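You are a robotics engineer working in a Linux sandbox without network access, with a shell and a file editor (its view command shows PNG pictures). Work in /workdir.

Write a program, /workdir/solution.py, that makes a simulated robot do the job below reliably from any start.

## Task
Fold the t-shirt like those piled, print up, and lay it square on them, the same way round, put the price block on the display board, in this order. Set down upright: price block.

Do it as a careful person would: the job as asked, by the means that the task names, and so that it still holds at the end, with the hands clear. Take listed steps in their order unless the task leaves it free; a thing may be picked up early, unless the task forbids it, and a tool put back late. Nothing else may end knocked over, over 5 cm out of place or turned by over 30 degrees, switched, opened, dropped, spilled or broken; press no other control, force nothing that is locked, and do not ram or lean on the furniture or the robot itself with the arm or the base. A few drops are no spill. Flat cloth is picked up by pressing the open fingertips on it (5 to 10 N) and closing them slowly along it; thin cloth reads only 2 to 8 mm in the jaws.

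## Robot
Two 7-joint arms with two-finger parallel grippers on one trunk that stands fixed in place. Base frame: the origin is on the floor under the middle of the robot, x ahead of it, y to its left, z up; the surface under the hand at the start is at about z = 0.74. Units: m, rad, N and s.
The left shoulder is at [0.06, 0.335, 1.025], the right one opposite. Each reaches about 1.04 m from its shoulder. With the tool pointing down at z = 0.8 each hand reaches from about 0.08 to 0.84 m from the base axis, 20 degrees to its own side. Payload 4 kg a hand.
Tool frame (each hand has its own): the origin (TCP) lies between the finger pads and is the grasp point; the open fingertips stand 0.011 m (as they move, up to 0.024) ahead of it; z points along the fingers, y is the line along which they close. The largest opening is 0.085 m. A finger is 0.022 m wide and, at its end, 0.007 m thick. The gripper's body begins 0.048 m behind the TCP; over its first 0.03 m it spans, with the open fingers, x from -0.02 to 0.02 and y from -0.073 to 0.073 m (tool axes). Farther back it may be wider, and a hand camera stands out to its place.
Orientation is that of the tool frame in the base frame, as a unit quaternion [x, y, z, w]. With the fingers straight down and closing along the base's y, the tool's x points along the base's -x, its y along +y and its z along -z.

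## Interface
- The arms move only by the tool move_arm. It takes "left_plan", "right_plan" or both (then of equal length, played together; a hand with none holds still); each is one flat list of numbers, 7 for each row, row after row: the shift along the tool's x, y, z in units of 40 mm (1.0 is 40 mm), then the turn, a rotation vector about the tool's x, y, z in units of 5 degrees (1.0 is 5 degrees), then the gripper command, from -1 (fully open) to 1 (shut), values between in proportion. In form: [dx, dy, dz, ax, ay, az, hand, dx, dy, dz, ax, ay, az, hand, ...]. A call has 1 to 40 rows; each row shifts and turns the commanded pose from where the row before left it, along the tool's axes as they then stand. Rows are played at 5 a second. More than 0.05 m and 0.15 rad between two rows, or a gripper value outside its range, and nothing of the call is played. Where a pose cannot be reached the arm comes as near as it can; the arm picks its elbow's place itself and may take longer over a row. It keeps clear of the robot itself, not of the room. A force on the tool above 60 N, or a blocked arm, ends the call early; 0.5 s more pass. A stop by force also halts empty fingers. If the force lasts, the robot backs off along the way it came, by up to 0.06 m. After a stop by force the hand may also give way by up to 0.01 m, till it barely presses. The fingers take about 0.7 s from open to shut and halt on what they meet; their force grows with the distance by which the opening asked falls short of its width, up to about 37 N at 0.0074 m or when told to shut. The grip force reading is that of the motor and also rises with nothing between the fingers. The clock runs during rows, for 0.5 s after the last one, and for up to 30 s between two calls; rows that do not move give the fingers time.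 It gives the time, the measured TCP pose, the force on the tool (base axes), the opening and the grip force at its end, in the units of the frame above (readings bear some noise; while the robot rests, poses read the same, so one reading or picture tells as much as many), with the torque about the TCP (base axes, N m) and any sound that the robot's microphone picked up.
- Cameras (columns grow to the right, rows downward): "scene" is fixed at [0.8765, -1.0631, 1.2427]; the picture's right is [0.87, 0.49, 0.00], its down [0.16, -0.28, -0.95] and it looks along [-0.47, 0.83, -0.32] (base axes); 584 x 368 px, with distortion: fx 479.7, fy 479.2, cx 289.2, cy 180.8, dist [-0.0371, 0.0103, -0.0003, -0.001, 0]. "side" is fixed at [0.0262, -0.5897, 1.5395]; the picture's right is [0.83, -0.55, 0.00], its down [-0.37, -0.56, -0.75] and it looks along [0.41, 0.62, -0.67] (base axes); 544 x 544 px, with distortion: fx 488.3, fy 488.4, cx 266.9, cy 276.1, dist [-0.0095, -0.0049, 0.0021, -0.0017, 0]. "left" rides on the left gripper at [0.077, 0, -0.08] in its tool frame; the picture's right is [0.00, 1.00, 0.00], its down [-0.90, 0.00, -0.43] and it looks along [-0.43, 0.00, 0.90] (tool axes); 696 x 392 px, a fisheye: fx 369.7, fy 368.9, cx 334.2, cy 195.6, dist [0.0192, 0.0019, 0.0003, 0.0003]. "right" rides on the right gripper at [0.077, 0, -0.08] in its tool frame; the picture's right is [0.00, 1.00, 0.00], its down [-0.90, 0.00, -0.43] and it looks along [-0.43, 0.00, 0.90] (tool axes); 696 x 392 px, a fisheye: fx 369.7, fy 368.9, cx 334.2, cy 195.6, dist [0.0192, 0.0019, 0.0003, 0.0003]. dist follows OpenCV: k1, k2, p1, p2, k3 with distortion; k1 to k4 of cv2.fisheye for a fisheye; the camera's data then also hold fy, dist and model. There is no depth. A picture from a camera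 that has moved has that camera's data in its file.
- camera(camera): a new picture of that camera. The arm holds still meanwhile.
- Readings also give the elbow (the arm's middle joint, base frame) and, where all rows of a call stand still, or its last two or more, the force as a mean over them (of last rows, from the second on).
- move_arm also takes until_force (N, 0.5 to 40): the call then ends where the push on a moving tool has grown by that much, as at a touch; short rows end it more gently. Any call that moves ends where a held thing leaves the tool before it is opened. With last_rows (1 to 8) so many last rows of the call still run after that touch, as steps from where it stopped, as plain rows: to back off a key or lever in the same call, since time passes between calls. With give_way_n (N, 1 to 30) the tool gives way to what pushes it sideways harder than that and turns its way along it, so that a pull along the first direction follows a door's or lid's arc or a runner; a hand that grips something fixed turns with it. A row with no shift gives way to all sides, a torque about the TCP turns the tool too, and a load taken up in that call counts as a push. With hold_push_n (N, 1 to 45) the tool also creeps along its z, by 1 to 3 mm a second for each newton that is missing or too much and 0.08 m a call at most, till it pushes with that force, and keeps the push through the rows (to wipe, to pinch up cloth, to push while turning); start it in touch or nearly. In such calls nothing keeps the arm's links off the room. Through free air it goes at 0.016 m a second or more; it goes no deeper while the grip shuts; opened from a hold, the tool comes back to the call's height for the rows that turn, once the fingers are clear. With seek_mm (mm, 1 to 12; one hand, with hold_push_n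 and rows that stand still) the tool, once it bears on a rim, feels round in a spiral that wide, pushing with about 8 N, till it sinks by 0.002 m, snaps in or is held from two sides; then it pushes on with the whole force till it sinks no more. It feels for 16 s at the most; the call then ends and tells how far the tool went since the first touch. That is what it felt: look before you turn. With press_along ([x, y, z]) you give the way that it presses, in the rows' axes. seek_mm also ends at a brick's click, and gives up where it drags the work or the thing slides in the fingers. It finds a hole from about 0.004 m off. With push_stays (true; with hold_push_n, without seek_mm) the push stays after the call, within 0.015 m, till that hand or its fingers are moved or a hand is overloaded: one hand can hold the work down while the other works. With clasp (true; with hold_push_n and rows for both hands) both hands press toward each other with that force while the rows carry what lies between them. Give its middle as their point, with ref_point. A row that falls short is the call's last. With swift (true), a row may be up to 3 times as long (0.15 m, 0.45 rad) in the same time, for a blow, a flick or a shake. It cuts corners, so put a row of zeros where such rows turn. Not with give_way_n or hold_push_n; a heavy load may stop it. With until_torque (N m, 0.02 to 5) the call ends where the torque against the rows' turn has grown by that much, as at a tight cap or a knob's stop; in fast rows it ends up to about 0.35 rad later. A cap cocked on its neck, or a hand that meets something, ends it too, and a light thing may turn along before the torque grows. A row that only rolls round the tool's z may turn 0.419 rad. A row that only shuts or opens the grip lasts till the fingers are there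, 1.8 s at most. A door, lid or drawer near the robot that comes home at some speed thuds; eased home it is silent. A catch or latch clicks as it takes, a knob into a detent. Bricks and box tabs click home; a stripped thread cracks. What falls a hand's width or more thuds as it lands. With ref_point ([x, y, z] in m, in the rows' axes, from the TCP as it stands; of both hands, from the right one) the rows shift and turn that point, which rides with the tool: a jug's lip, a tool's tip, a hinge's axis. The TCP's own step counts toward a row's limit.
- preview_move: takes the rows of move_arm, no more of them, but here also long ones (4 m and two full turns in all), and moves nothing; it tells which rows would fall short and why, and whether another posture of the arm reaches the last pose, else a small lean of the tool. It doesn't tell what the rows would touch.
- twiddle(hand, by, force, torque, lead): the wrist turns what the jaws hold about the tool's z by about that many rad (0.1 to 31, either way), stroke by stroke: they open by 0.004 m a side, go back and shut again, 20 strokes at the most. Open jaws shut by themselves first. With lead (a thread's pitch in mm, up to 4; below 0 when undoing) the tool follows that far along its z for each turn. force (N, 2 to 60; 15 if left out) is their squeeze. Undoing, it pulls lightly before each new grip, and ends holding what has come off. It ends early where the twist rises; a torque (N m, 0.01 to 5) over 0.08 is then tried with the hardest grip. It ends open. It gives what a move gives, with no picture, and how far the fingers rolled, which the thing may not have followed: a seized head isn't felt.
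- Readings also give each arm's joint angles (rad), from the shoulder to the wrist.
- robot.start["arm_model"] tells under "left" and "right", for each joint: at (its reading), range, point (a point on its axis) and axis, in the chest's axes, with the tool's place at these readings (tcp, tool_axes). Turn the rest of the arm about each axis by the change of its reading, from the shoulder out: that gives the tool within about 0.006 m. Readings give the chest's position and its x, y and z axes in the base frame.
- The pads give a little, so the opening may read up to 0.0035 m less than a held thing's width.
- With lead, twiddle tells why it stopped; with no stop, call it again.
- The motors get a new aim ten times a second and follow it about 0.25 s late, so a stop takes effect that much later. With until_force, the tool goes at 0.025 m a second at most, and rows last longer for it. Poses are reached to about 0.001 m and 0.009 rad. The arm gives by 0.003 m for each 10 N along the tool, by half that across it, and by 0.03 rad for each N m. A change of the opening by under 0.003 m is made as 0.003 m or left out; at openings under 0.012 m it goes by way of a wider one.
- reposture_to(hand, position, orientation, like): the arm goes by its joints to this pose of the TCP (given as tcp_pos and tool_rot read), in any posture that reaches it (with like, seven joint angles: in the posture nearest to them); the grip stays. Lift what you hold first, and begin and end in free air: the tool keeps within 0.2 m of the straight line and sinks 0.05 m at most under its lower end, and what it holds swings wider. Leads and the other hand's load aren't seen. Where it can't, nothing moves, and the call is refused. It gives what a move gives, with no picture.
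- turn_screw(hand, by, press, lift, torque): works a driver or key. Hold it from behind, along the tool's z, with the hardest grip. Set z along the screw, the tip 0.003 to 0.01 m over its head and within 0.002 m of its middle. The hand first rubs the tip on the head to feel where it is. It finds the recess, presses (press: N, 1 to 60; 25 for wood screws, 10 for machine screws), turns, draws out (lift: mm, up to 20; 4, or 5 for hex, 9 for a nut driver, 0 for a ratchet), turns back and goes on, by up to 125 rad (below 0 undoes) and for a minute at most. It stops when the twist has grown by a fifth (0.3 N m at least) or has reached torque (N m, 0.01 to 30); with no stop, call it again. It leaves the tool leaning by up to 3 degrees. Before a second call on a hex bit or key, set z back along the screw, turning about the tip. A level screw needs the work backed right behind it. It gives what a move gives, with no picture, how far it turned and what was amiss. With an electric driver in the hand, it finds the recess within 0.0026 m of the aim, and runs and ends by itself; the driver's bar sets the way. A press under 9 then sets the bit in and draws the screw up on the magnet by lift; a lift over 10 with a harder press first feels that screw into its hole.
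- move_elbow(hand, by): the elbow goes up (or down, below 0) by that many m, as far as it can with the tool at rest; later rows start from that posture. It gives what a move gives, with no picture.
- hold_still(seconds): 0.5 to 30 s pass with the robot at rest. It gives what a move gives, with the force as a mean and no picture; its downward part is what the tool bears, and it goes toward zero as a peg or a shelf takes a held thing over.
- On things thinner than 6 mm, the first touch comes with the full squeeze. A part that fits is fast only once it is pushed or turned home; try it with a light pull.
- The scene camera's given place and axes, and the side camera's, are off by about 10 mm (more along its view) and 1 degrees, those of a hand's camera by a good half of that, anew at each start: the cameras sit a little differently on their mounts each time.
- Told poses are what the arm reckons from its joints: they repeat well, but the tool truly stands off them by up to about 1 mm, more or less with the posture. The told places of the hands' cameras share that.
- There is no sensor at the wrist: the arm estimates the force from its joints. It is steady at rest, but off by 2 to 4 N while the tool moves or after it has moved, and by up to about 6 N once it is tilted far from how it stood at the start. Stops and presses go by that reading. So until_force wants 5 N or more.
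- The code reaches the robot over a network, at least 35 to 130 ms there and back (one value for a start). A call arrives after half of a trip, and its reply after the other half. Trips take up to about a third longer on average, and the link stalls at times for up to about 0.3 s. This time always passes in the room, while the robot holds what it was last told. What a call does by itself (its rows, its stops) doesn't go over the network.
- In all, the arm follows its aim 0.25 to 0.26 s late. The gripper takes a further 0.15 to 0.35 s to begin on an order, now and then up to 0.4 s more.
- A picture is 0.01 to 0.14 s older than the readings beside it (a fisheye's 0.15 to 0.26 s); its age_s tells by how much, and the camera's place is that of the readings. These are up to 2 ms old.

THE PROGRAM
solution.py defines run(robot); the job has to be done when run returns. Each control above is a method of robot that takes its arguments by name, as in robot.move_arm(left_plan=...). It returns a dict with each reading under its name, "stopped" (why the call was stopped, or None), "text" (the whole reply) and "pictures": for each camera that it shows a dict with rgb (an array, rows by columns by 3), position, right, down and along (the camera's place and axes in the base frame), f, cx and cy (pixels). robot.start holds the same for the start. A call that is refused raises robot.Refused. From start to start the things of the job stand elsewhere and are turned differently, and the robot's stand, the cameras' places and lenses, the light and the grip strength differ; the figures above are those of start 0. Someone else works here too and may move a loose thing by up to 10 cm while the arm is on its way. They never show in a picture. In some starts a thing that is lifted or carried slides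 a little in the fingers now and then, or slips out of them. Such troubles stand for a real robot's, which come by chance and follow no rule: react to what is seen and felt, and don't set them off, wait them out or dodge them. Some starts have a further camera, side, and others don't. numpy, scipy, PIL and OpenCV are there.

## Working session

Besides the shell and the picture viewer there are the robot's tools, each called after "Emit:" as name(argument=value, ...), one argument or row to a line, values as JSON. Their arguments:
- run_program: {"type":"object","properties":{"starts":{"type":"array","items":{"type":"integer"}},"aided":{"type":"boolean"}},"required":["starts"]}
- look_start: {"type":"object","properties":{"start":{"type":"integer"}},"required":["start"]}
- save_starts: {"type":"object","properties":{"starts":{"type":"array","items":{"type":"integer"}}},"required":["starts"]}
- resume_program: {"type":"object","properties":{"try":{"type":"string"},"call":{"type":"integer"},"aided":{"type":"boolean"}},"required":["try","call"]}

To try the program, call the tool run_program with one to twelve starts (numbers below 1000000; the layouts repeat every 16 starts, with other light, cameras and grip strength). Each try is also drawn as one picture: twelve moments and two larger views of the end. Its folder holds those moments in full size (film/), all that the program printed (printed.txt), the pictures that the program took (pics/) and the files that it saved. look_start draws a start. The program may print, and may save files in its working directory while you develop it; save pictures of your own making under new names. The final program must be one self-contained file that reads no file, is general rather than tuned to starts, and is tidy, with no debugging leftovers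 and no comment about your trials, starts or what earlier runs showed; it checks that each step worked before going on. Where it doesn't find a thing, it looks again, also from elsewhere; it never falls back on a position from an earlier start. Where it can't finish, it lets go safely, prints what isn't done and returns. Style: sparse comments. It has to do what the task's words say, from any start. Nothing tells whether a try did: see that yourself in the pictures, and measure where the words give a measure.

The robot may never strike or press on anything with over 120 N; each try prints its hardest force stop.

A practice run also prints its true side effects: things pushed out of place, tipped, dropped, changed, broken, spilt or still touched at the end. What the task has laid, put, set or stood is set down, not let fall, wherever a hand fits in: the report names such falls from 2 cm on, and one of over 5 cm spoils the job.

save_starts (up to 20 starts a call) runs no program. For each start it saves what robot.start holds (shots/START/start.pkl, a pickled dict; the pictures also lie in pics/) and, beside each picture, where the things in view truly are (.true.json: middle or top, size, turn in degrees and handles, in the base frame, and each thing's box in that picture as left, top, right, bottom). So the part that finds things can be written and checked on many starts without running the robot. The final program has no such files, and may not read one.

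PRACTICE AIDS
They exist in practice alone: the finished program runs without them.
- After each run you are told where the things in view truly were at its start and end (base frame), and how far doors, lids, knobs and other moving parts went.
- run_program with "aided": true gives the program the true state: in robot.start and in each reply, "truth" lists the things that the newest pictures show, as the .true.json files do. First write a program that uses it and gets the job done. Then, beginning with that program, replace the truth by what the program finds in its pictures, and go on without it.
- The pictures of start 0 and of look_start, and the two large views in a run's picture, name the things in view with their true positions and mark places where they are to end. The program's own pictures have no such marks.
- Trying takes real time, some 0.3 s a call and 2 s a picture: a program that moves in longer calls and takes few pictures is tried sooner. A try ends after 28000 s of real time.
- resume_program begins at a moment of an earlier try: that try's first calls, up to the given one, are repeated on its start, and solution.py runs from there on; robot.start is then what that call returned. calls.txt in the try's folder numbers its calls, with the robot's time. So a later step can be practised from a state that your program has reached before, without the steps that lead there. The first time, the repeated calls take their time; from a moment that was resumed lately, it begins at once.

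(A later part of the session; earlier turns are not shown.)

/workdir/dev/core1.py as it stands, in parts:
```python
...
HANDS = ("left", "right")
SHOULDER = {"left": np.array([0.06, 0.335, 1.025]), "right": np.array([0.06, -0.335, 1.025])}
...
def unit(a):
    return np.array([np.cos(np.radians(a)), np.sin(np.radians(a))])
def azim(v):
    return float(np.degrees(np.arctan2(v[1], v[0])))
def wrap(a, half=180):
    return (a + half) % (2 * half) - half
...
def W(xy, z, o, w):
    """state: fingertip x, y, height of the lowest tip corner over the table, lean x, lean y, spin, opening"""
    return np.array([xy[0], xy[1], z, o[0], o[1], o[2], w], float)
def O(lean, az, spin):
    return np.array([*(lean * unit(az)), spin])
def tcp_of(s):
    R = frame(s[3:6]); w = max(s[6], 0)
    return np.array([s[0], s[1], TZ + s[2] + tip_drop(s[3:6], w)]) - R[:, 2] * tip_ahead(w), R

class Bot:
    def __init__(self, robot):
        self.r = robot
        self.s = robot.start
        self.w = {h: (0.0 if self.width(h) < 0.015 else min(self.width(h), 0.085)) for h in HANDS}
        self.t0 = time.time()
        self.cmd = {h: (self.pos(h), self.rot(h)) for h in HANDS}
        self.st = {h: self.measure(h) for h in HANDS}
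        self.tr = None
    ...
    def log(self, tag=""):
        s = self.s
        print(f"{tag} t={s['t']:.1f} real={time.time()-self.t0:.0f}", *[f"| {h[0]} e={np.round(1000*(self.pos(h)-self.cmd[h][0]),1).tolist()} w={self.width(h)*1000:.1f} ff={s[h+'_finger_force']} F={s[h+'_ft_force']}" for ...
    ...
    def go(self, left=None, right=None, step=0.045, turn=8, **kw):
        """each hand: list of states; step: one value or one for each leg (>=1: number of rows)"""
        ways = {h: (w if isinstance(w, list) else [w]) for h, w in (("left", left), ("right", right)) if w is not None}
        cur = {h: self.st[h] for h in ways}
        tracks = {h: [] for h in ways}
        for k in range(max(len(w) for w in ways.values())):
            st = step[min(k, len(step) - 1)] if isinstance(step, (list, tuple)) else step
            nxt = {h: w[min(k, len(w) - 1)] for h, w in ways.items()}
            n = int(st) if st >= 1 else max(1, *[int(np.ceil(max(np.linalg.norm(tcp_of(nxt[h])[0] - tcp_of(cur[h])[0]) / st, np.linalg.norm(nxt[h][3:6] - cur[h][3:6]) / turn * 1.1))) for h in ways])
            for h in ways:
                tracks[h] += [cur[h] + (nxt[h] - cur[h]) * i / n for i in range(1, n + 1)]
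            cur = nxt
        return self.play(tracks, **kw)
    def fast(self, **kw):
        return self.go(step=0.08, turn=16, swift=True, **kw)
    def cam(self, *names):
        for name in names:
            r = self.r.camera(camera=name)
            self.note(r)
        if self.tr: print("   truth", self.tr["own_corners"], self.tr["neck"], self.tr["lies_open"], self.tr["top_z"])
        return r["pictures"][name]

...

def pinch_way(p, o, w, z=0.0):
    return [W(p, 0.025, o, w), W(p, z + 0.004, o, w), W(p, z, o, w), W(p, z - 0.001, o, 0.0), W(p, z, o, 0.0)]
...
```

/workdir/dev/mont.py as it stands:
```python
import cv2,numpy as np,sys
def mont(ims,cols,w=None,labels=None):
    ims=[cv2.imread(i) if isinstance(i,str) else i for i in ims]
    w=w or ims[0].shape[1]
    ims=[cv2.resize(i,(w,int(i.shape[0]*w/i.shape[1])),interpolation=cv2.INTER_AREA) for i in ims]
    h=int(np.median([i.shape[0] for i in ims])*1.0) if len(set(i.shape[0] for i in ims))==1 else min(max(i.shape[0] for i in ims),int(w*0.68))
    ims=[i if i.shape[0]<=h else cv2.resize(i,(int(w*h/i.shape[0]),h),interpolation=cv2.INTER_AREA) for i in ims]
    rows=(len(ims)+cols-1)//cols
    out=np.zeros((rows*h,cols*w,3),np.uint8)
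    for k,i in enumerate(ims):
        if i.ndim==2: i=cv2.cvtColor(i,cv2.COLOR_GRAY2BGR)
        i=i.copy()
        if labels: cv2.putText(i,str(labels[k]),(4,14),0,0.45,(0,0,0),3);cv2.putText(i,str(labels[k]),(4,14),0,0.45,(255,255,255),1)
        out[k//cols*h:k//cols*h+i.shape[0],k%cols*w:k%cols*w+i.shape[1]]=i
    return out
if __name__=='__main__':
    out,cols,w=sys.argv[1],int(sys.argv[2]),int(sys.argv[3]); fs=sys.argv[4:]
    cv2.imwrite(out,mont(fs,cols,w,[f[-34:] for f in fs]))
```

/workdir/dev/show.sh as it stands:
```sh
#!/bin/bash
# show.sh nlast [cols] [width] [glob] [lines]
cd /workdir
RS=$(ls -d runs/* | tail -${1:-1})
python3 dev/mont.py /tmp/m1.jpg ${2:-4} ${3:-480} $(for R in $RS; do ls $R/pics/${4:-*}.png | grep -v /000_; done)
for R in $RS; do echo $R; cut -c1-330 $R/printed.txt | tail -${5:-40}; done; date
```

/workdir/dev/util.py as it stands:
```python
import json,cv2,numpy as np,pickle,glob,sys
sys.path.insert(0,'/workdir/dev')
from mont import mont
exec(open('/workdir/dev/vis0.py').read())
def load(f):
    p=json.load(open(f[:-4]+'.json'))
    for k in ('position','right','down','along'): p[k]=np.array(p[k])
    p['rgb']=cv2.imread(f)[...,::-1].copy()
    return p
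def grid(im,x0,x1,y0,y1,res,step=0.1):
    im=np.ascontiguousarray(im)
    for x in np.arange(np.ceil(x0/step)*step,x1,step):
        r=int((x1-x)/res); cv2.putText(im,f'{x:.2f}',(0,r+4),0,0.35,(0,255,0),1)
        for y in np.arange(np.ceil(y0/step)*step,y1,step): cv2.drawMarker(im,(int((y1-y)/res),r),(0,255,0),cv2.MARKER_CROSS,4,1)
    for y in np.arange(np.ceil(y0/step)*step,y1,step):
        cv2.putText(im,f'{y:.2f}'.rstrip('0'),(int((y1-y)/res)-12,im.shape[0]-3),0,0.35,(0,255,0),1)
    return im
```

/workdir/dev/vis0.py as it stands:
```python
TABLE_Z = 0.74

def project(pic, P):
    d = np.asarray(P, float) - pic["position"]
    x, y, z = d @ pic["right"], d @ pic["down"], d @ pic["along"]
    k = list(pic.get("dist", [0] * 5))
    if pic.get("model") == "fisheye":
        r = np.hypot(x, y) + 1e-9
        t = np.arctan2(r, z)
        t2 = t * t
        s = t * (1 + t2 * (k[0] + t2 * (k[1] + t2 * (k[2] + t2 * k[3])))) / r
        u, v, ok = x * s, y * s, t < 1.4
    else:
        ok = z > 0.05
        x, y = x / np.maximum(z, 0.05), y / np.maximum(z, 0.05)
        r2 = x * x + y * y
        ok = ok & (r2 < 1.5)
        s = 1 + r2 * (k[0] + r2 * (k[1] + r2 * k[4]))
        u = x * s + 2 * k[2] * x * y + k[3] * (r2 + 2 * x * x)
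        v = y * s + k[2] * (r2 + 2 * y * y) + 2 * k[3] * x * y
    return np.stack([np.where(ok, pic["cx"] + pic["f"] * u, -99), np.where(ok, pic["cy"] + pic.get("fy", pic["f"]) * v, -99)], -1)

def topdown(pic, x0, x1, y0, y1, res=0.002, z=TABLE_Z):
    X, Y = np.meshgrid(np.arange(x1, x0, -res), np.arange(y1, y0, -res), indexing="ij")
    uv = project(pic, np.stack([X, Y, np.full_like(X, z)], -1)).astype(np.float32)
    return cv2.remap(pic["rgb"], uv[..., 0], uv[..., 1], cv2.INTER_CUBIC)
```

```bash
cd /workdir; dev/show.sh 4 5 400 | grep -v truth
```

```text
runs/004_start0
   !! ['right hand out of reach, approached as far as the arm can: row 14 (row 14: joint 4, 6 at its end (1 is at the shoulder); short by 0.007 m and 0.052 rad)'] [0.733, 0.511, -0.127, 1.319, 0.014, 1.058, 0.183] [-0.417, 1.065, -0.178, 0.042, 0.171, 2.035, 0.264]
pre t=3.8 real=4 | l e=[0.1, -0.7, -0.2] w=40.0 ff=0.1 F=[-0.6, -1.3, 0.7] | r e=[-3.8, 6.2, -0.5] w=40.0 ff=0.1 F=[-1.8, -0.3, -0.1]
pinchL t=13.7 real=75 | l e=[0.0, -0.8, 2.8] w=3.7 ff=25.1 F=[2.1, -0.8, 4.1] | r e=[-4.0, 6.1, 0.0] w=40.0 ff=0.0 F=[-1.6, -0.2, -0.1]
pull t=16.5 real=94 | l e=[-0.9, 0.3, 0.1] w=3.7 ff=24.7 F=[0.0, -2.6, 0.4] | r e=[0.0, 0.0, 0.0] w=40.0 ff=0.0 F=[-1.1, -0.6, -2.3]
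pinchR t=26.1 real=169 | l e=[-0.7, 0.0, -0.2] w=3.7 ff=25.7 F=[0.3, -3.8, 0.9] | r e=[0.9, 0.8, 2.3] w=3.2 ff=11.3 F=[1.0, 0.7, 3.5]
hang t=30.8 real=203 | l e=[-1.1, -1.5, 1.2] w=3.2 ff=24.1 F=[-2.1, -7.4, -2.5] | r e=[0.3, 3.4, 1.5] w=3.2 ff=12.0 F=[-1.2, 2.2, -1.0]
laid t=36.3 real=242 | l e=[-0.8, -2.6, 1.0] w=3.2 ff=24.5 F=[-0.9, -4.8, 0.7] | r e=[0.3, 1.8, -0.9] w=3.2 ff=11.0 F=[-1.4, 2.5, -1.2]
open t=38.2 real=251 | l e=[-0.7, -0.7, 0.3] w=40.5 ff=0.0 F=[2.4, -3.2, 0.1] | r e=[-0.0, -0.4, 0.6] w=40.5 ff=0.1 F=[1.6, 1.4, -0.1]
view t=40.8 real=254 | l e=[-0.4, -0.6, -0.7] w=85.1 ff=0.1 F=[-0.8, -3.1, 0.9] | r e=[0.1, -0.7, -0.2] w=85.1 ff=0.0 F=[0.1, -1.6, -0.6]
end t=40.8 real=256 | l e=[-0.4, -0.6, -0.7] w=85.1 ff=0.1 F=[-0.8, -3.1, 0.9] | r e=[0.1, -0.7, -0.2] w=85.1 ff=0.0 F=[0.1, -1.6, -0.6]
runs/004_start14
pre t=3.8 real=4 | l e=[0.1, 0.0, -0.1] w=39.6 ff=0.1 F=[-1.0, -1.4, 0.4] | r e=[0.4, -0.1, 0.4] w=40.3 ff=0.1 F=[-0.8, 1.9, -2.4]
pinchL t=9.2 real=45 | l e=[0.1, -1.5, 1.8] w=4.8 ff=16.1 F=[-2.4, -3.3, 4.9] | r e=[0.2, 0.1, 0.2] w=40.3 ff=0.0 F=[0.2, 1.8, -2.4]
pull t=12.1 real=74 | l e=[-1.0, 0.1, -0.2] w=4.8 ff=15.5 F=[-2.1, -4.0, 1.0] | r e=[0.1, -0.7, 0.1] w=40.3 ff=0.0 F=[1.5, 0.9, -0.1]
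pinchR t=16.7 real=113 | l e=[-1.0, -0.0, -0.3] w=4.8 ff=16.2 F=[-2.0, -3.5, 0.7] | r e=[0.4, -0.2, 1.9] w=2.9 ff=21.4 F=[0.5, 1.5, 2.5]
hang t=20.9 real=152 | l e=[-1.0, -2.0, 1.2] w=4.3 ff=15.1 F=[0.7, -7.7, 1.4] | r e=[0.5, 0.7, 1.1] w=2.9 ff=22.2 F=[0.1, 5.0, -1.6]
laid t=26.0 real=192 | l e=[0.3, -2.3, 0.9] w=4.1 ff=14.9 F=[2.1, -6.8, 2.2] | r e=[1.5, 1.6, 2.1] w=2.9 ff=21.6 F=[0.4, 7.7, 0.3]
open t=28.6 real=202 | l e=[-0.8, 0.2, 0.1] w=40.1 ff=0.0 F=[-0.6, -2.3, 0.0] | r e=[0.0, 0.0, -0.7] w=40.1 ff=0.1 F=[1.4, 1.1, 1.4]
   !! ['right hand out of reach, approached as far as the arm can: row 6 (row 6: joint 4 at its end (1 is at the shoulder); short by 0.02 m and 0.052 rad)'] [-1.025, 0.559, -0.777, 0.916, 0.216, 1.391, 0.414] [1.004, 0.944, 1.012, 0.037, -0.644, 1.894, -0.756]
view t=32.3 real=205 | l e=[-0.2, -0.1, -0.2] w=85.2 ff=0.0 F=[-0.9, -3.1, 1.4] | r e=[0.0, 0.0, 0.0] w=84.7 ff=0.1 F=[0.7, 1.0, -1.3]
end t=32.3 real=209 | l e=[-0.2, -0.1, -0.2] w=85.2 ff=0.0 F=[-0.9, -3.1, 1.4] | r e=[0.0, 0.0, 0.0] w=84.7 ff=0.1 F=[0.7, 1.0, -1.3]
runs/004_start4
   !! ['right hand out of reach, approached as far as the arm can: row 10 (row 10: joint 4, 6 at its end (1 is at the shoulder); short by 0.043 m and 0.244 rad)'] [1.18, 0.562, 0.264, 1.407, -0.447, 0.59, 0.469] [-0.791, 1.052, 0.384, 0.037, -0.379, 2.049, -0.14]
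pre t=4.9 real=5 | l e=[0.2, 0.4, 0.3] w=40.3 ff=0.0 F=[-0.4, -0.4, 0.5] | r e=[0.0, 0.0, 0.0] w=40.0 ff=0.1 F=[1.0, -1.3, -0.8]
pinchL t=16.5 real=81 | l e=[-0.1, -0.6, 2.1] w=2.9 ff=28.1 F=[-0.8, 1.8, 3.0] | r e=[0.0, 0.2, -0.1] w=40.0 ff=0.1 F=[1.0, -1.3, -0.8]
pull t=19.5 real=101 | l e=[-0.6, 0.2, -0.1] w=2.9 ff=27.8 F=[-0.2, 0.5, 0.9] | r e=[-0.2, 0.3, 0.6] w=40.0 ff=0.1 F=[0.3, -2.0, 0.1]
pinchR t=28.9 real=169 | l e=[-0.6, -0.1, -0.4] w=2.9 ff=28.3 F=[-0.2, 0.5, 0.7] | r e=[0.2, 0.1, 2.5] w=3.1 ff=9.1 F=[1.6, 0.6, 3.9]
hang t=34.3 real=201 | l e=[-0.2, -0.3, -0.4] w=2.9 ff=27.8 F=[-1.6, 2.1, 0.9] | r e=[0.4, 0.7, 0.6] w=3.1 ff=8.6 F=[-0.7, 0.9, 0.0]
laid t=39.6 real=233 | l e=[-0.8, -0.9, 1.1] w=2.9 ff=28.4 F=[1.7, -0.5, 0.6] | r e=[-1.6, 1.3, -0.7] w=3.1 ff=8.7 F=[-0.6, 0.7, 0.3]
open t=41.5 real=243 | l e=[-0.1, 0.2, 0.1] w=40.0 ff=0.0 F=[-1.8, 0.7, -0.5] | r e=[-0.1, 0.3, 0.7] w=40.0 ff=0.0 F=[-0.1, -0.9, -0.2]
view t=44.1 real=245 | l e=[-0.6, 0.7, -0.9] w=84.8 ff=0.1 F=[-2.1, 2.1, 0.8] | r e=[0.1, -0.0, -0.0] w=85.3 ff=0.0 F=[-1.4, 0.0, 1.1]
end t=44.1 real=248 | l e=[-0.6, 0.7, -0.9] w=84.8 ff=0.1 F=[-2.1, 2.1, 0.8] | r e=[0.1, -0.0, -0.0] w=85.3 ff=0.0 F=[-1.4, 0.0, 1.1]
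runs/004_start6
   !! ['right hand out of reach, approached as far as the arm can: row 10 (row 10: joint 4 at its end (1 is at the shoulder); short by 0.015 m and 0.087 rad)'] [0.176, 0.581, -0.6, 1.237, 0.3, 0.993, 0.728] [-0.265, 1.086, -0.192, 0.037, 0.185, 2.023, 1.073]
pre t=3.0 real=3 | l e=[0.0, 0.0, 0.0] w=52.9 ff=0.1 F=[-3.8, -3.1, 0.4] | r e=[0.0, 0.0, 0.0] w=52.9 ff=0.1 F=[0.1, 0.4, 0.4]
pinchL t=8.8 real=42 | l e=[-0.7, -1.4, 3.8] w=2.9 ff=31.2 F=[-3.2, -1.8, 6.0] | r e=[-0.3, 0.1, 0.9] w=52.9 ff=0.0 F=[-0.9, -0.3, 0.1]
pull t=11.7 real=69 | l e=[-0.4, -0.1, 0.1] w=2.9 ff=31.1 F=[-3.1, -1.7, 1.6] | r e=[0.4, -0.3, 0.5] w=39.6 ff=0.0 F=[0.1, 0.1, -0.6]
pinchR t=21.5 real=158 | l e=[-0.9, -0.3, -0.1] w=2.9 ff=31.1 F=[-2.1, -2.5, 1.3] | r e=[1.0, -0.2, 3.4] w=3.2 ff=13.1 F=[0.6, 0.2, 4.3]
   !! ['right hand out of reach, approached as far as the arm can: row 5 (row 5: joint 4 at its end (1 is at the shoulder); short by 0.021 m and 0.0 rad)'] [0.436, 0.824, -0.387, 1.091, 0.286, 0.679, 0.003] [-0.136, 1.246, -0.056, 0.023, 0.061, 1.868, -0.106]
hang t=23.8 real=176 | l e=[0.0, 0.0, 0.0] w=2.9 ff=30.5 F=[-2.5, -3.2, 0.0] | r e=[0.0, 0.0, 0.0] w=3.2 ff=12.2 F=[0.6, 0.6, 0.2]
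laid t=31.3 real=231 | l e=[-1.5, -7.9, 1.2] w=2.9 ff=30.5 F=[-3.5, -9.9, 1.8] | r e=[1.3, 6.7, 2.1] w=3.2 ff=13.6 F=[0.4, 7.2, 0.1]
open t=33.2 real=242 | l e=[0.0, -1.0, -0.3] w=40.7 ff=0.0 F=[-4.7, -1.0, 1.4] | r e=[0.4, 0.8, 0.6] w=40.3 ff=0.0 F=[-1.2, 1.1, 0.4]
view t=36.3 real=245 | l e=[0.8, -1.1, 0.5] w=85.3 ff=0.0 F=[-2.1, -3.0, 1.3] | r e=[-0.8, 0.1, -0.3] w=85.3 ff=0.2 F=[-1.1, -0.4, 1.5]
end t=36.3 real=248 | l e=[0.8, -1.1, 0.5] w=85.3 ff=0.0 F=[-2.1, -3.0, 1.3] | r e=[-0.8, 0.1, -0.3] w=85.3 ff=0.2 F=[-1.1, -0.4, 1.5]
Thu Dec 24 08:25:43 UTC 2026
```

View /tmp/m1.jpg

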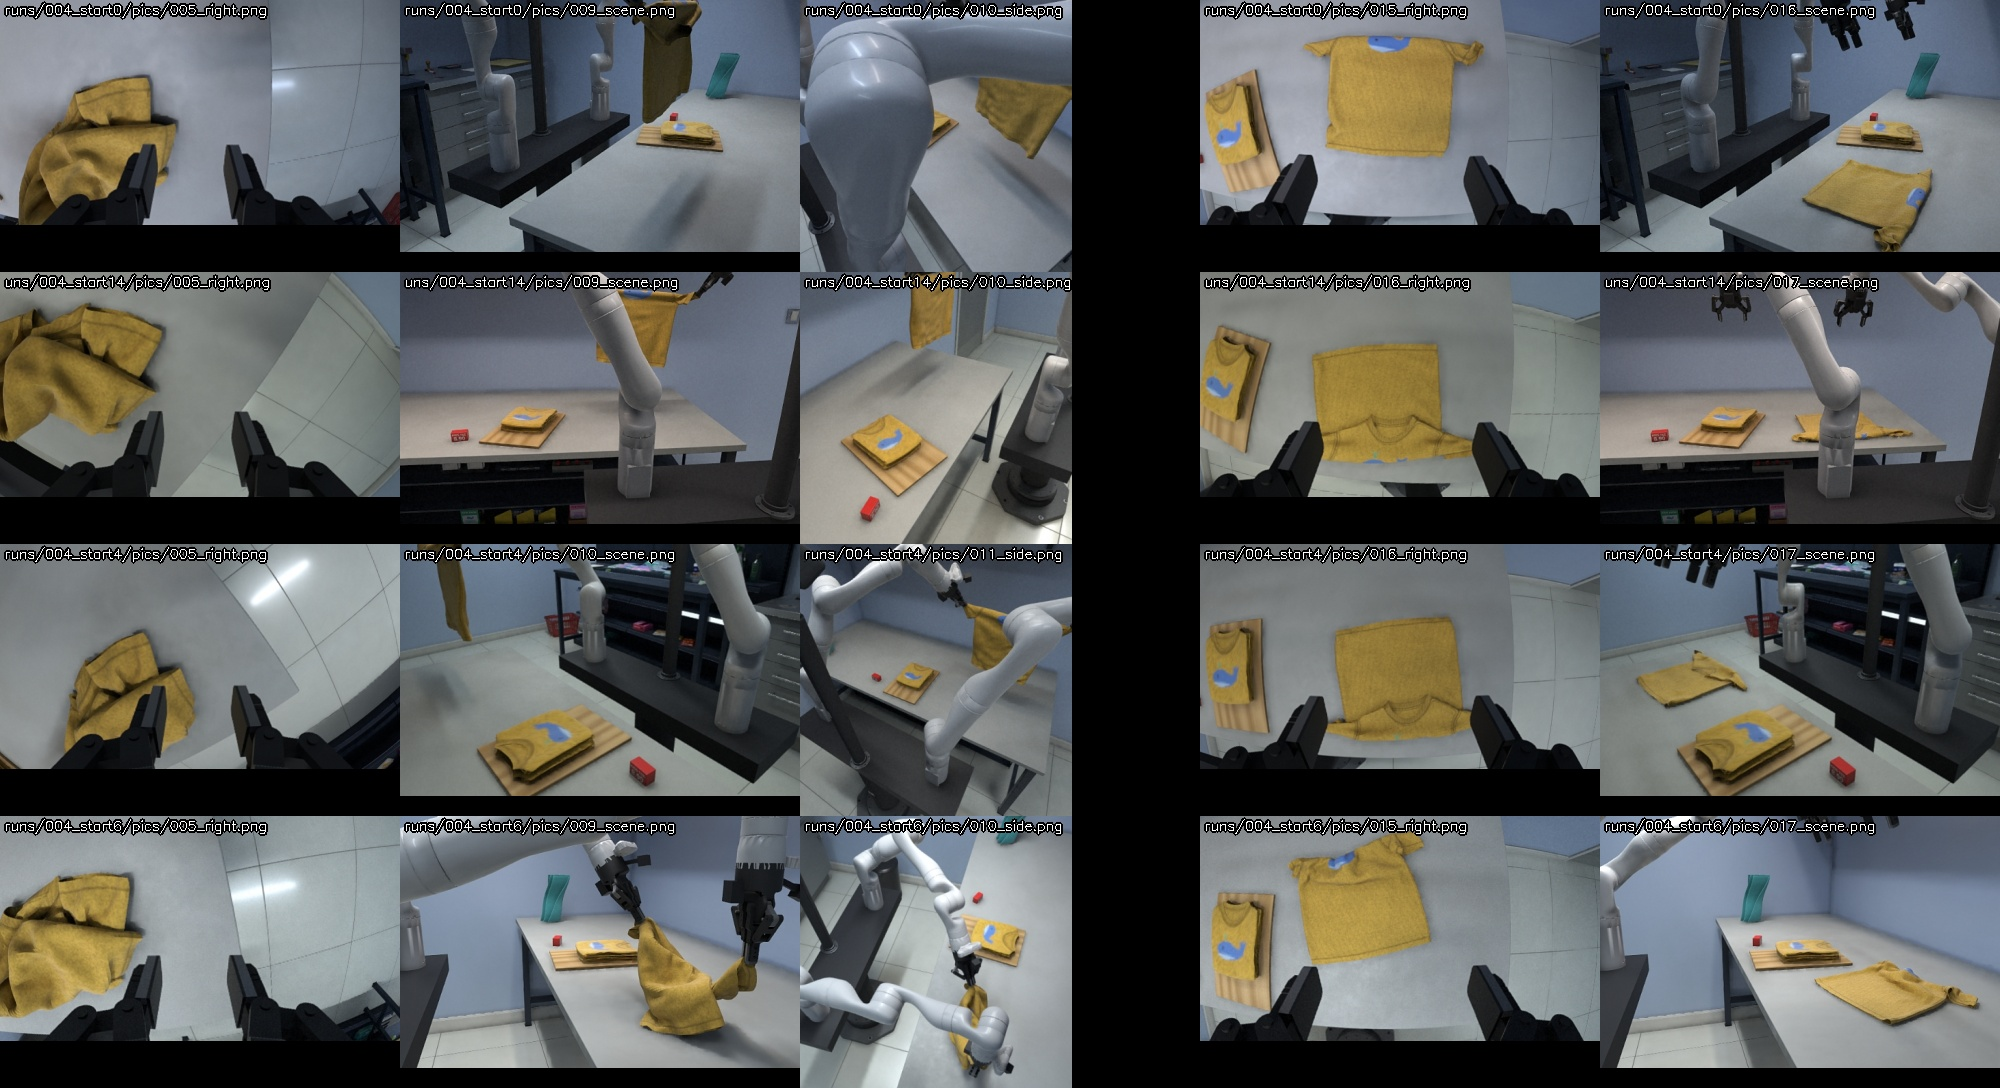

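```bash
cd /workdir; python3 - <<'E'
import pickle
m={}
for s in range(20):
    d=pickle.load(open(f'shots/{s}/start.pkl','rb')); m[s]=d['left_tcp_pos']
open('dev/ids.py','w').write("IDS = "+repr(m)+"""
EDGES = {0: (0.295, -0.545), 4: (0.285, -0.735), 6: (0.485, -0.54), 14: (0.285, -0.14), 7: (0.235, -0.59), 9: (0.435, -0.61), 1: (0.425, -0.69), 13: (0.375, -0.64)}
def start_id(robot):
    return min(IDS, key=lambda s: np.linalg.norm(np.array(IDS[s]) - robot.start["left_tcp_pos"]))
def print(*a):
    with open("log.txt", "a") as f: f.write(" ".join(str(x) for x in a) + "\\n")
""")
s=open('dev/core1.py').read()
s=s.replace('''class Bot:''','''def strain(h, s):
    """how far the wrist is beyond the arm's reach (m) and joint 6 beyond its range (deg)"""
    p, R = tcp_of(s)
    v = p - 0.31 * R[:, 2] - SHOULDER[h]
    d = np.linalg.norm(v)
    u = v / d
    up = np.array([0, 0, 1.0]) - u[2] * u
    up /= np.linalg.norm(up)
    a = np.arccos(np.clip((d * d + 0.3143 ** 2 - 0.4208 ** 2) / (2 * d * 0.3143), -1, 1))
    fore = np.cos(a) * u - np.sin(a) * up
    return d - 0.715, np.degrees(np.arccos(np.clip(fore @ R[:, 2], -1, 1))) - 108

def fit(h, s, along=None):
    s = np.array(s, float)
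    u = unit(azim(s[:2] - SHOULDER[h][:2]))
    if along is not None:
        v = unit(along); v = v * np.sign(v @ u)
        u = v if v @ u > 0.6 else (u + v) / np.linalg.norm(u + v)
    for _ in range(120):
        if max(strain(h, s)) <= 0 or np.hypot(s[3], s[4]) > 85: break
        s[3:5] += u
    return s

def spin_for(h, p, closing, near=None):
    az = azim(np.array(p[:2]) - SHOULDER[h][:2])
    near = az if near is None else near
    return near + wrap(closing + 90 - near, 90)

class Bot:''')
s=s.replace("nxt = {h: w[min(k, len(w) - 1)] for h, w in ways.items()}","nxt = {h: fit(h, w[min(k, len(w) - 1)]) for h, w in ways.items()}")
s=s.replace("tracks[h] += [cur[h] + (nxt[h] - cur[h]) * i / n for i in range(1, n + 1)]","tracks[h] += [cur[h] + (nxt[h] - cur[h]) * i / n for i in range(1, n + 1)]")
s=s[:s.index("def pinch_way")]+'''
def mod(s, xy=None, z=None, o=None, w=None, d=None):
    s = s.copy()
    if xy is not None: s[:2] = xy[:2]
    if z is not None: s[2] = z
    if o is not None: s[3:3 + len(o)] = o
    if w is not None: s[6] = w
    if d is not None: s[:len(d)] += d
    return s

def pinch(b, fast=True, high=0.1, **at):
    if fast:
        b.fast(**{h: mod(s, z=high) for h, s in at.items()})
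    b.go(step=[0.045, 0.045, 1, 1, 1], **{h: [mod(s, z=0.06), mod(s, z=0.012), s, mod(s, w=0), mod(s, w=0)] for h, s in at.items()})
    b.log("pinch")

def view(h, xy, z=0.42, spin=0):
    return W(xy, z, O(25, spin, spin), 0.085)
'''
open('dev/core1.py','w').write(s)
E
cat > dev/p1.py <<'E'
def open_out(b, xe, yc, hemclose=0, inset=0.012):
    oc = np.array(b.tr["own_corners"])[:, :2]
    az = azim(oc[3] - SHOULDER["left"][:2]); sL = fit("left", W(oc[3], 0, O(15, az, az), 0.04))
    az = azim(oc[2] - SHOULDER["right"][:2]); sR = fit("right", W(oc[2], 0, O(0, az, az), 0.04))
    b.fast(left=[mod(sL, z=0.22, d=[0, 0.1]), mod(sL, z=0.12)], right=mod(sR, z=0.22, d=[0, -0.12]))
    pinch(b, fast=False, left=sL)
    b.go(left=[mod(sL, z=0.08, w=0, d=[0, 0.03]), mod(sL, z=0.12, w=0, d=[0, 0.15])], right=[mod(sR, z=0.2, d=[0, -0.08]), mod(sR, z=0.15)])
    b.cam("right")
    oc = np.array(b.tr["own_corners"])[:, :2]
    pinch(b, fast=False, right=mod(sR, xy=oc[2]))
    def pair(x, z, half, lean=0, inw=20, w=0):
        return W([x, yc + half], z, [lean, -inw, -60], w), W([x, yc - half], z, [lean, inw, 60], w)
    def both(ps, **kw):
        b.go(left=[p[0] for p in ps], right=[p[1] for p in ps], **kw)
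    both([[mod(b.st[h], z=0.17) for h in HANDS], pair(xe + 0.15, 0.38, 0.2), pair(xe + 0.02, 0.38, 0.215), pair(xe + 0.03, 0.28, 0.22), pair(xe + 0.2, 0.1, 0.22), pair(xe + 0.36, 0.015, 0.22)]); b.log("laid")
    both([pair(xe + 0.36, 0.015, 0.22, w=0.04), pair(xe + 0.36, 0.08, 0.26, w=0.06)])
    b.fast(left=W([xe + 0.15, yc + 0.3], 0.2, [0, -10, -90], 0.04), right=view("right", [xe + 0.15, yc], 0.35))
    b.cam("right")
    oc = np.array(b.tr["own_corners"])[:, :2]
    u = (oc[0] - oc[1]) / np.linalg.norm(oc[0] - oc[1]); v = np.array([u[1], -u[0]])
    a = azim(v)
    sL = fit("left", W(oc[0] - u * inset + v * inset, 0, O(10, a - hemclose, a - 90 - hemclose), 0.04), a - 90 - hemclose)
    sR = fit("right", W(oc[1] + u * inset + v * inset, 0, O(10, a + hemclose, a - 90 + hemclose), 0.04), a - 90 + hemclose)
    if hemclose > 30: sL[5] += 180
    pinch(b, left=sL, right=sR)
    half = 0.15 - inset
    def pair(x, z, half=half, lean=0, inw=15, w=0):
        return W([x, yc + half], z, [lean, -inw, sL[5] - a + (hemclose if hemclose < 80 else 0)], w), W([x, yc - half], z, [lean, inw, sR[5] - a - (hemclose if hemclose < 80 else 0)], w)
    both([pair(xe + 0.15, 0.2), pair(xe + 0.12, 0.5), pair(xe + 0.0, 0.48)]); b.log("hang")
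    b.cam("scene")
    both([pair(xe + 0.0, 0.40), pair(xe + 0.08, 0.3), pair(xe + 0.3, 0.09), pair(xe + 0.46, 0.012)]); b.log("laid")
    return pair, both

def shirt_frame(b):
    oc = np.array(b.tr["own_corners"])[:, :2]
    m = (oc[0] + oc[1]) / 2; n = np.array(b.tr["neck"])[:2]
    v = (m - n) / np.linalg.norm(m - n); u = np.array([-v[1], v[0]])
    return oc, n, u, v

def arc(s, q, top, o_end, n=6, z_end=0.015):
    out = []
    for i in range(1, n + 1):
        f = (1 - np.cos(np.pi * i / n)) / 2 * 0.5 + 0.5 * i / n
        out.append(W(s[:2] + f * (q - s[:2]), top * np.sin(np.pi * i / n) + z_end * i / n, s[3:6] + (np.array(o_end) - s[3:6]) * i / n, 0))
    return out

def let_go(b, away, w=0.025):
    b.go(step=[1, 0.02, 0.045], **{h: [mod(b.st[h], w=w), mod(b.st[h], w=w, d=[*(0.03 * a), 0.002]), mod(b.st[h], w=w, d=[*(0.05 * a), 0.07])] for h, a in away.items()})
E
cat > dev/e4.py <<'E'
def run(robot):
    b = Bot(robot)
    key = start_id(robot)
    xe, ye = EDGES[key % 16]
    yc = float(np.clip(0, ye + 0.28, ye + 0.41))
    mode, hemclose = {0: ("A", 0), 16: ("B", 0), 14: ("C", 0), 7: ("C", 45), 4: ("B", 45), 1: ("A", 45), 17: ("B", 90), 13: ("A", 90), 9: ("B", 0), 6: ("B", 45)}[key]
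    pair, both = open_out(b, xe, yc, hemclose)
    HALF = 0.09
    def overview():
        b.fast(left=W([xe + 0.15, yc + 0.36], 0.2, [0, -10, 0], 0.04), right=view("right", [xe + 0.16, yc], 0.4))
        b.cam("right")
    def mirror(p, sg):
        return p - 2 * (sg * (p - n) @ u - HALF) * sg * u
    if mode == "A":
        b.cam("scene")
        oc, n, u, v = shirt_frame(b)
        for h, sg in (("left", 1), ("right", -1)):
            s = b.st[h]
            b.go(**{h: arc(s, mirror(s[:2], sg), 0.035, [s[3], sg * 10, s[5]], 4)})
            let_go(b, {h: v})
            b.go(**{h: mod(b.st[h], d=[-0.05, sg * 0.12, 0.03])})
    else:
        let_go(b, {h: np.array([1.0, 0]) for h in HANDS})
    overview()
    oc, n, u, v = shirt_frame(b)
    def grasp(h, p, closing, sg):
        return fit(h, W(p, 0, [*(-sg * u * 10), spin_for(h, p, closing)], 0.04), closing + 90)
    def sleeve_pt(sg):
        return oc[3 if sg > 0 else 2] + 0.02 * v - sg * u * 0.03
    def hem_pt(sg):
        return oc[0 if sg > 0 else 1] - 0.025 * v - sg * u * 0.01
    def fold(sg, **pts):
        ss = {h: grasp(h, p, azim(u), sg) for h, p in pts.items()}
        pinch(b, **ss)
        b.go(**{h: arc(s, mirror(s[:2], sg), 0.3 * np.linalg.norm(mirror(s[:2], sg) - s[:2]), [s[3], sg * 25, s[5]]) for h, s in ss.items()}); b.log("folded")
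        b.cam("side")
        let_go(b, {h: -sg * u for h in pts})
    for h, sg in (("left", 1), ("right", -1)):
        if mode == "C":
            fold(sg, **{h: sleeve_pt(sg), HANDS[sg > 0]: hem_pt(sg)})
        else:
            if h == "left": b.fast(right=W([xe + 0.15, yc - 0.3], 0.2, [0, 0, 0], 0.04))
            fold(sg, **{h: sleeve_pt(sg)})
        overview()
        oc = shirt_frame(b)[0]
    if mode == "B":
        for h, sg in (("right", -1), ("left", 1)):
            if h == "left": b.fast(right=W([xe + 0.15, yc - 0.3], 0.2, [0, 0, 0], 0.04))
            fold(sg, **{h: hem_pt(sg)})
        overview()
    b.cam("scene"); b.log("end")
E
cat dev/core1.py dev/ids.py dev/p1.py dev/e4.py > solution.py
cat > dev/tops.py <<'E'
import sys; sys.path.insert(0,'/workdir/dev')
from util import *
import os,re
# tops.py run-prefix [skip] [size]: top-down views of the high hand pictures, one row for each try
pre=sys.argv[1]; skip=int(sys.argv[2]) if len(sys.argv)>2 else 0; N=int(sys.argv[3]) if len(sys.argv)>3 else 260; S=float(sys.argv[4]) if len(sys.argv)>4 else 0.6
rows=[]
for R in sorted(glob.glob(f'/workdir/runs/{pre}*'),key=lambda r:[int(x) for x in re.findall(r'\d+',r)]):
    row=[]
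    for f in sorted(glob.glob(R+'/pics/*.png')):
        if '/000_' in f or 'scene' in f or 'side' in f: continue
        p=load(f)
        if p['position'][2]<1.03: continue
        c=p['position']+p['along']*(p['position'][2]-0.74)/-p['along'][2]
        t=topdown(p,c[0]-0.3,c[0]+0.3,c[1]-0.3,c[1]+0.3,0.005).astype(float)
        m=((t[...,2]<0.45*t[...,0])&(t[...,1]>0.6*t[...,0])).astype(np.uint8)
        n,l,st,ce=cv2.connectedComponentsWithStats(m)
        if n>1:
            k=1+np.argmax(st[1:,4]); c=[c[0]+0.3-0.005*(st[k,1]+st[k,3]/2),c[1]+0.3-0.005*(st[k,0]+st[k,2]/2)]
        t=np.ascontiguousarray(topdown(p,c[0]-S/2,c[0]+S/2,c[1]-S/2,c[1]+S/2,S/N,0.748)[:N,:N,::-1])
        cv2.putText(t,R.split('/')[-1][4:]+' '+os.path.basename(f)[:5],(2,11),0,0.4,(255,255,255),1)
        row.append(t)
    rows.append(row[skip:])
n=max(len(r) for r in rows)
rows=[np.hstack(r+[np.zeros((N,N,3),np.uint8)]*(n-len(r))) for r in rows]
k=max(1,2100//(n*N))
rows+=[rows[0]*0]*(-len(rows)%k)
cv2.imwrite('/tmp/m1.jpg',np.vstack([np.hstack(rows[i:i+k]) for i in range(0,len(rows),k)]))
E
```

```text
(no output)
```

Emit:
run_program(
  starts=[0,16,14,7,4,1,17,13,9,6],
  aided=true,
)

```text
start 0: the program ran to its end; ended at 74 s after 39 calls; force stops 0; side effects: none; picture: runs/005_start0/film.png
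truly, at the start (base frame, m): yellow t-shirt middle [0.53, -0.367, 0.772], its own corners (two of the hem, then the upper outer ends) [[0.456, -0.396, 0.741], [0.523, -0.366, 0.741], [0.608, -0.445, 0.741], [0.454, -0.311, 0.741]], the middle of its top edge [0.617, -0.363, 0.745], 20% lying open; price block middle [0.403, 0.467, 0.758], turned -84.0 degrees; display board top [0.376, 0.209, 0.752], turned -74.0 degrees; folded yellow t-shirt middle [0.534, 0.253, 0.783], turned -73.0 degrees; folded yellow t-shirt middle [0.536, 0.256, 0.762], turned -74.0 degrees; display board middle [0.501, 0.245, 0.746], turned -74.0 degrees
truly, at the end (base frame, m): yellow t-shirt middle [0.561, -0.12, 0.749], its own corners (two of the hem, then the upper outer ends) [[0.781, -0.074, 0.769], [0.753, -0.185, 0.764], [0.457, -0.16, 0.779], [0.484, 0.075, 0.749]], the middle of its top edge [0.368, -0.146, 0.743], 59% lying open; price block middle [0.403, 0.467, 0.758], turned -84.0 degrees; display board top [0.376, 0.209, 0.752], turned -74.0 degrees; folded yellow t-shirt middle [0.534, 0.253, 0.783], turned -73.0 degrees; folded yellow t-shirt middle [0.536, 0.256, 0.762], turned -74.0 degrees; display board middle [0.501, 0.245, 0.746], turned -74.0 degrees

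start 16: the program ran to its end; ended at 90 s after 46 calls; force stops 0; side effects: none; picture: runs/005_start16/film.png
truly, at the start (base frame, m): yellow t-shirt middle [0.53, -0.367, 0.772], its own corners (two of the hem, then the upper outer ends) [[0.456, -0.396, 0.741], [0.523, -0.366, 0.741], [0.608, -0.445, 0.741], [0.454, -0.311, 0.741]], the middle of its top edge [0.617, -0.363, 0.745], 20% lying open; price block middle [0.403, 0.467, 0.758], turned -84.0 degrees; display board top [0.376, 0.209, 0.752], turned -74.0 degrees; folded yellow t-shirt middle [0.534, 0.253, 0.783], turned -73.0 degrees; folded yellow t-shirt middle [0.536, 0.256, 0.762], turned -74.0 degrees; display board middle [0.501, 0.245, 0.746], turned -74.0 degrees
truly, at the end (base frame, m): yellow t-shirt middle [0.572, -0.14, 0.749], its own corners (two of the hem, then the upper outer ends) [[0.801, -0.1, 0.744], [0.773, -0.23, 0.756], [0.476, -0.124, 0.782], [0.548, -0.102, 0.764]], the middle of its top edge [0.369, -0.118, 0.744], 53% lying open; price block middle [0.403, 0.467, 0.758], turned -84.0 degrees; display board top [0.376, 0.209, 0.752], turned -74.0 degrees; folded yellow t-shirt middle [0.534, 0.253, 0.783], turned -73.0 degrees; folded yellow t-shirt middle [0.536, 0.256, 0.762], turned -74.0 degrees; display board middle [0.501, 0.245, 0.746], turned -74.0 degrees

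start 14: the program ran to its end; ended at 62 s after 32 calls; force stops 0; side effects: none; picture: runs/005_start14/film.png
truly, at the start (base frame, m): yellow t-shirt middle [0.518, 0.024, 0.772], its own corners (two of the hem, then the upper outer ends) [[0.447, -0.013, 0.741], [0.51, 0.024, 0.741], [0.603, -0.046, 0.741], [0.436, 0.071, 0.741]], the middle of its top edge [0.604, 0.037, 0.745], 20% lying open; price block middle [0.414, 0.911, 0.758], turned -81.0 degrees; display board top [0.381, 0.712, 0.752], turned -105.0 degrees; folded yellow t-shirt middle [0.539, 0.667, 0.783], turned -105.0 degrees; folded yellow t-shirt middle [0.542, 0.669, 0.762], turned -106.0 degrees; display board middle [0.507, 0.678, 0.746], turned -105.0 degrees
truly, at the end (base frame, m): yellow t-shirt middle [0.545, 0.151, 0.748], its own corners (two of the hem, then the upper outer ends) [[0.764, 0.289, 0.749], [0.755, 0.054, 0.769], [0.439, 0.076, 0.758], [0.473, 0.302, 0.756]], the middle of its top edge [0.341, 0.149, 0.742], 75% lying open; price block middle [0.414, 0.911, 0.758], turned -81.0 degrees; display board top [0.381, 0.712, 0.752], turned -105.0 degrees; folded yellow t-shirt middle [0.539, 0.667, 0.783], turned -105.0 degrees; folded yellow t-shirt middle [0.542, 0.669, 0.762], turned -106.0 degrees; display board middle [0.507, 0.678, 0.746], turned -105.0 degrees

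start 7: the program ran to its end; ended at 75 s after 32 calls; force stops 0; side effects: none; picture: runs/005_start7/film.png
truly, at the start (base frame, m): yellow t-shirt middle [0.389, -0.446, 0.772], its own corners (two of the hem, then the upper outer ends) [[0.313, -0.467, 0.741], [0.382, -0.444, 0.741], [0.458, -0.532, 0.741], [0.32, -0.382, 0.741]], the middle of its top edge [0.476, -0.451, 0.745], 21% lying open; price block middle [0.358, 0.454, 0.758], turned -83.0 degrees; display board top [0.311, 0.197, 0.752], turned -93.0 degrees; folded yellow t-shirt middle [0.474, 0.187, 0.783], turned -92.0 degrees; folded yellow t-shirt middle [0.477, 0.19, 0.762], turned -94.0 degrees; display board middle [0.441, 0.191, 0.746], turned -93.0 degrees
truly, at the end (base frame, m): yellow t-shirt middle [0.394, -0.409, 0.747], its own corners (two of the hem, then the upper outer ends) [[0.216, -0.418, 0.661], [0.244, -0.329, 0.743], [0.566, -0.456, 0.765], [0.356, -0.594, 0.747]], the middle of its top edge [0.417, -0.362, 0.753], 51% lying open; price block middle [0.358, 0.454, 0.758], turned -83.0 degrees; display board top [0.311, 0.197, 0.752], turned -93.0 degrees; folded yellow t-shirt middle [0.474, 0.187, 0.783], turned -92.0 degrees; folded yellow t-shirt middle [0.477, 0.19, 0.762], turned -94.0 degrees; display board middle [0.441, 0.191, 0.746], turned -93.0 degrees

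start 4: the program ran to its end; ended at 92 s after 46 calls; force stops 0; side effects: none; picture: runs/005_start4/film.png
truly, at the start (base frame, m): yellow t-shirt middle [0.443, -0.579, 0.772], its own corners (two of the hem, then the upper outer ends) [[0.364, -0.569, 0.741], [0.437, -0.575, 0.741], [0.473, -0.685, 0.741], [0.403, -0.493, 0.741]], the middle of its top edge [0.521, -0.617, 0.745], 21% lying open; price block middle [0.411, 0.31, 0.758], turned -92.0 degrees; display board top [0.377, 0.084, 0.752], turned -88.0 degrees; folded yellow t-shirt middle [0.54, 0.087, 0.783], turned -88.0 degrees; display board middle [0.507, 0.088, 0.746], turned -88.0 degrees; folded yellow t-shirt middle [0.543, 0.09, 0.762], turned -89.0 degrees
truly, at the end (base frame, m): yellow t-shirt middle [0.564, -0.329, 0.748], its own corners (two of the hem, then the upper outer ends) [[0.781, -0.323, 0.764], [0.751, -0.39, 0.757], [0.437, -0.453, 0.758], [0.527, -0.12, 0.752]], the middle of its top edge [0.415, -0.334, 0.742], 66% lying open; price block middle [0.411, 0.31, 0.758], turned -92.0 degrees; display board top [0.377, 0.084, 0.752], turned -88.0 degrees; folded yellow t-shirt middle [0.54, 0.087, 0.783], turned -88.0 degrees; folded yellow t-shirt middle [0.543, 0.09, 0.762], turned -89.0 degrees; display board middle [0.507, 0.088, 0.746], turned -88.0 degrees

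start 1: the program ran to its end; ended at 72 s after 39 calls; force stops 0; side effects: none; picture: runs/005_start1/film.png
truly, at the start (base frame, m): yellow t-shirt middle [0.639, -0.446, 0.772], its own corners (two of the hem, then the upper outer ends) [[0.561, -0.434, 0.741], [0.633, -0.441, 0.741], [0.666, -0.553, 0.741], [0.602, -0.359, 0.741]], the middle of its top edge [0.716, -0.487, 0.745], 21% lying open; price block middle [0.585, 0.312, 0.758], turned -87.0 degrees; display board top [0.515, 0.114, 0.752], turned -88.0 degrees; folded yellow t-shirt middle [0.679, 0.118, 0.783], turned -87.0 degrees; display board middle [0.645, 0.119, 0.746], turned -88.0 degrees; folded yellow t-shirt middle [0.681, 0.121, 0.762], turned -89.0 degrees
truly, at the end (base frame, m): yellow t-shirt middle [0.704, -0.259, 0.75], its own corners (two of the hem, then the upper outer ends) [[0.9, -0.152, 0.751], [0.905, -0.319, 0.766], [0.601, -0.326, 0.762], [0.67, -0.221, 0.763]], the middle of its top edge [0.504, -0.276, 0.743], 55% lying open; price block middle [0.585, 0.312, 0.758], turned -87.0 degrees; display board top [0.515, 0.114, 0.752], turned -88.0 degrees; folded yellow t-shirt middle [0.679, 0.118, 0.783], turned -87.0 degrees; folded yellow t-shirt middle [0.681, 0.121, 0.762], turned -89.0 degrees; display board middle [0.645, 0.119, 0.746], turned -88.0 degrees

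start 17: the program ran to its end; ended at 92 s after 46 calls; force stops 0; side effects: none; picture: runs/005_start17/film.png
truly, at the start (base frame, m): yellow t-shirt middle [0.639, -0.446, 0.772], its own corners (two of the hem, then the upper outer ends) [[0.561, -0.434, 0.741], [0.633, -0.441, 0.741], [0.666, -0.553, 0.741], [0.602, -0.359, 0.741]], the middle of its top edge [0.716, -0.487, 0.745], 21% lying open; price block middle [0.585, 0.312, 0.758], turned -87.0 degrees; display board top [0.515, 0.114, 0.752], turned -88.0 degrees; folded yellow t-shirt middle [0.679, 0.118, 0.783], turned -87.0 degrees; display board middle [0.645, 0.119, 0.746], turned -88.0 degrees; folded yellow t-shirt middle [0.681, 0.121, 0.762], turned -89.0 degrees
truly, at the end (base frame, m): yellow t-shirt middle [0.726, -0.303, 0.751], its own corners (two of the hem, then the upper outer ends) [[0.888, -0.246, 0.749], [0.873, -0.396, 0.773], [0.651, -0.311, 0.755], [0.675, -0.261, 0.763]], the middle of its top edge [0.532, -0.312, 0.744], 49% lying open; price block middle [0.585, 0.312, 0.758], turned -87.0 degrees; display board top [0.515, 0.114, 0.752], turned -88.0 degrees; folded yellow t-shirt middle [0.679, 0.118, 0.783], turned -87.0 degrees; folded yellow t-shirt middle [0.681, 0.121, 0.762], turned -89.0 degrees; display board middle [0.645, 0.119, 0.746], turned -88.0 degrees

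start 13: the program ran to its end; ended at 73 s after 39 calls; force stops 0; side effects: none; picture: runs/005_start13/film.png
truly, at the start (base frame, m): yellow t-shirt middle [0.645, -0.473, 0.772], its own corners (two of the hem, then the upper outer ends) [[0.57, -0.448, 0.741], [0.64, -0.467, 0.741], [0.655, -0.583, 0.741], [0.623, -0.381, 0.741]], the middle of its top edge [0.715, -0.525, 0.745], 20% lying open; price block middle [0.534, 0.4, 0.758], turned -64.0 degrees; display board top [0.452, 0.15, 0.752], turned -85.0 degrees; folded yellow t-shirt middle [0.615, 0.161, 0.783], turned -84.0 degrees; folded yellow t-shirt middle [0.618, 0.165, 0.762], turned -86.0 degrees; display board middle [0.582, 0.161, 0.746], turned -85.0 degrees
truly, at the end (base frame, m): yellow t-shirt middle [0.695, -0.241, 0.749], its own corners (two of the hem, then the upper outer ends) [[0.918, -0.167, 0.745], [0.905, -0.375, 0.752], [0.636, -0.267, 0.77], [0.593, -0.253, 0.766]], the middle of its top edge [0.495, -0.241, 0.742], 55% lying open; price block middle [0.534, 0.4, 0.758], turned -64.0 degrees; display board top [0.452, 0.15, 0.752], turned -85.0 degrees; folded yellow t-shirt middle [0.615, 0.161, 0.783], turned -84.0 degrees; folded yellow t-shirt middle [0.618, 0.165, 0.762], turned -86.0 degrees; display board middle [0.582, 0.161, 0.746], turned -85.0 degrees

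start 9: the program ran to its end; ended at 94 s after 46 calls; force stops 0; side effects: none; picture: runs/005_start9/film.png
truly, at the start (base frame, m): yellow t-shirt middle [0.601, -0.461, 0.772], its own corners (two of the hem, then the upper outer ends) [[0.522, -0.471, 0.741], [0.594, -0.458, 0.741], [0.656, -0.556, 0.741], [0.541, -0.388, 0.741]], the middle of its top edge [0.686, -0.479, 0.745], 20% lying open; price block middle [0.585, 0.46, 0.758], turned -72.0 degrees; display board top [0.532, 0.229, 0.752], turned -103.0 degrees; folded yellow t-shirt middle [0.691, 0.191, 0.783], turned -102.0 degrees; display board middle [0.659, 0.2, 0.746], turned -103.0 degrees; folded yellow t-shirt middle [0.694, 0.193, 0.762], turned -103.0 degrees
truly, at the end (base frame, m): yellow t-shirt middle [0.712, -0.188, 0.749], its own corners (two of the hem, then the upper outer ends) [[0.913, -0.068, 0.749], [0.899, -0.182, 0.764], [0.586, -0.226, 0.772], [0.662, -0.164, 0.763]], the middle of its top edge [0.518, -0.223, 0.742], 55% lying open; price block middle [0.585, 0.46, 0.758], turned -72.0 degrees; display board top [0.532, 0.229, 0.752], turned -103.0 degrees; folded yellow t-shirt middle [0.691, 0.191, 0.783], turned -102.0 degrees; display board middle [0.659, 0.2, 0.746], turned -103.0 degrees; folded yellow t-shirt middle [0.694, 0.193, 0.762], turned -103.0 degrees

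start 6: the program ran to its end; ended at 91 s after 46 calls; force stops 0; side effects: none; picture: runs/005_start6/film.png
truly, at the start (base frame, m): yellow t-shirt middle [0.707, -0.388, 0.772], its own corners (two of the hem, then the upper outer ends) [[0.63, -0.367, 0.741], [0.701, -0.383, 0.741], [0.722, -0.497, 0.741], [0.679, -0.298, 0.741]], the middle of its top edge [0.779, -0.436, 0.745], 20% lying open; price block middle [0.599, 0.504, 0.758], turned -114.0 degrees; display board top [0.57, 0.258, 0.752], turned -95.0 degrees
truly, at the end (base frame, m): yellow t-shirt middle [0.776, -0.113, 0.75], its own corners (two of the hem, then the upper outer ends) [[0.968, -0.01, 0.747], [0.966, -0.132, 0.761], [0.697, -0.127, 0.776], [0.708, -0.113, 0.749]], the middle of its top edge [0.579, -0.132, 0.742], 50% lying open; price block middle [0.599, 0.504, 0.758], turned -114.0 degrees; display board top [0.57, 0.258, 0.752], turned -95.0 degrees; folded yellow t-shirt middle [0.732, 0.241, 0.783], turned -95.0 degrees; folded yellow t-shirt middle [0.735, 0.243, 0.762], turned -96.0 degrees; display board middle [0.699, 0.246, 0.746], turned -95.0 degrees
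```

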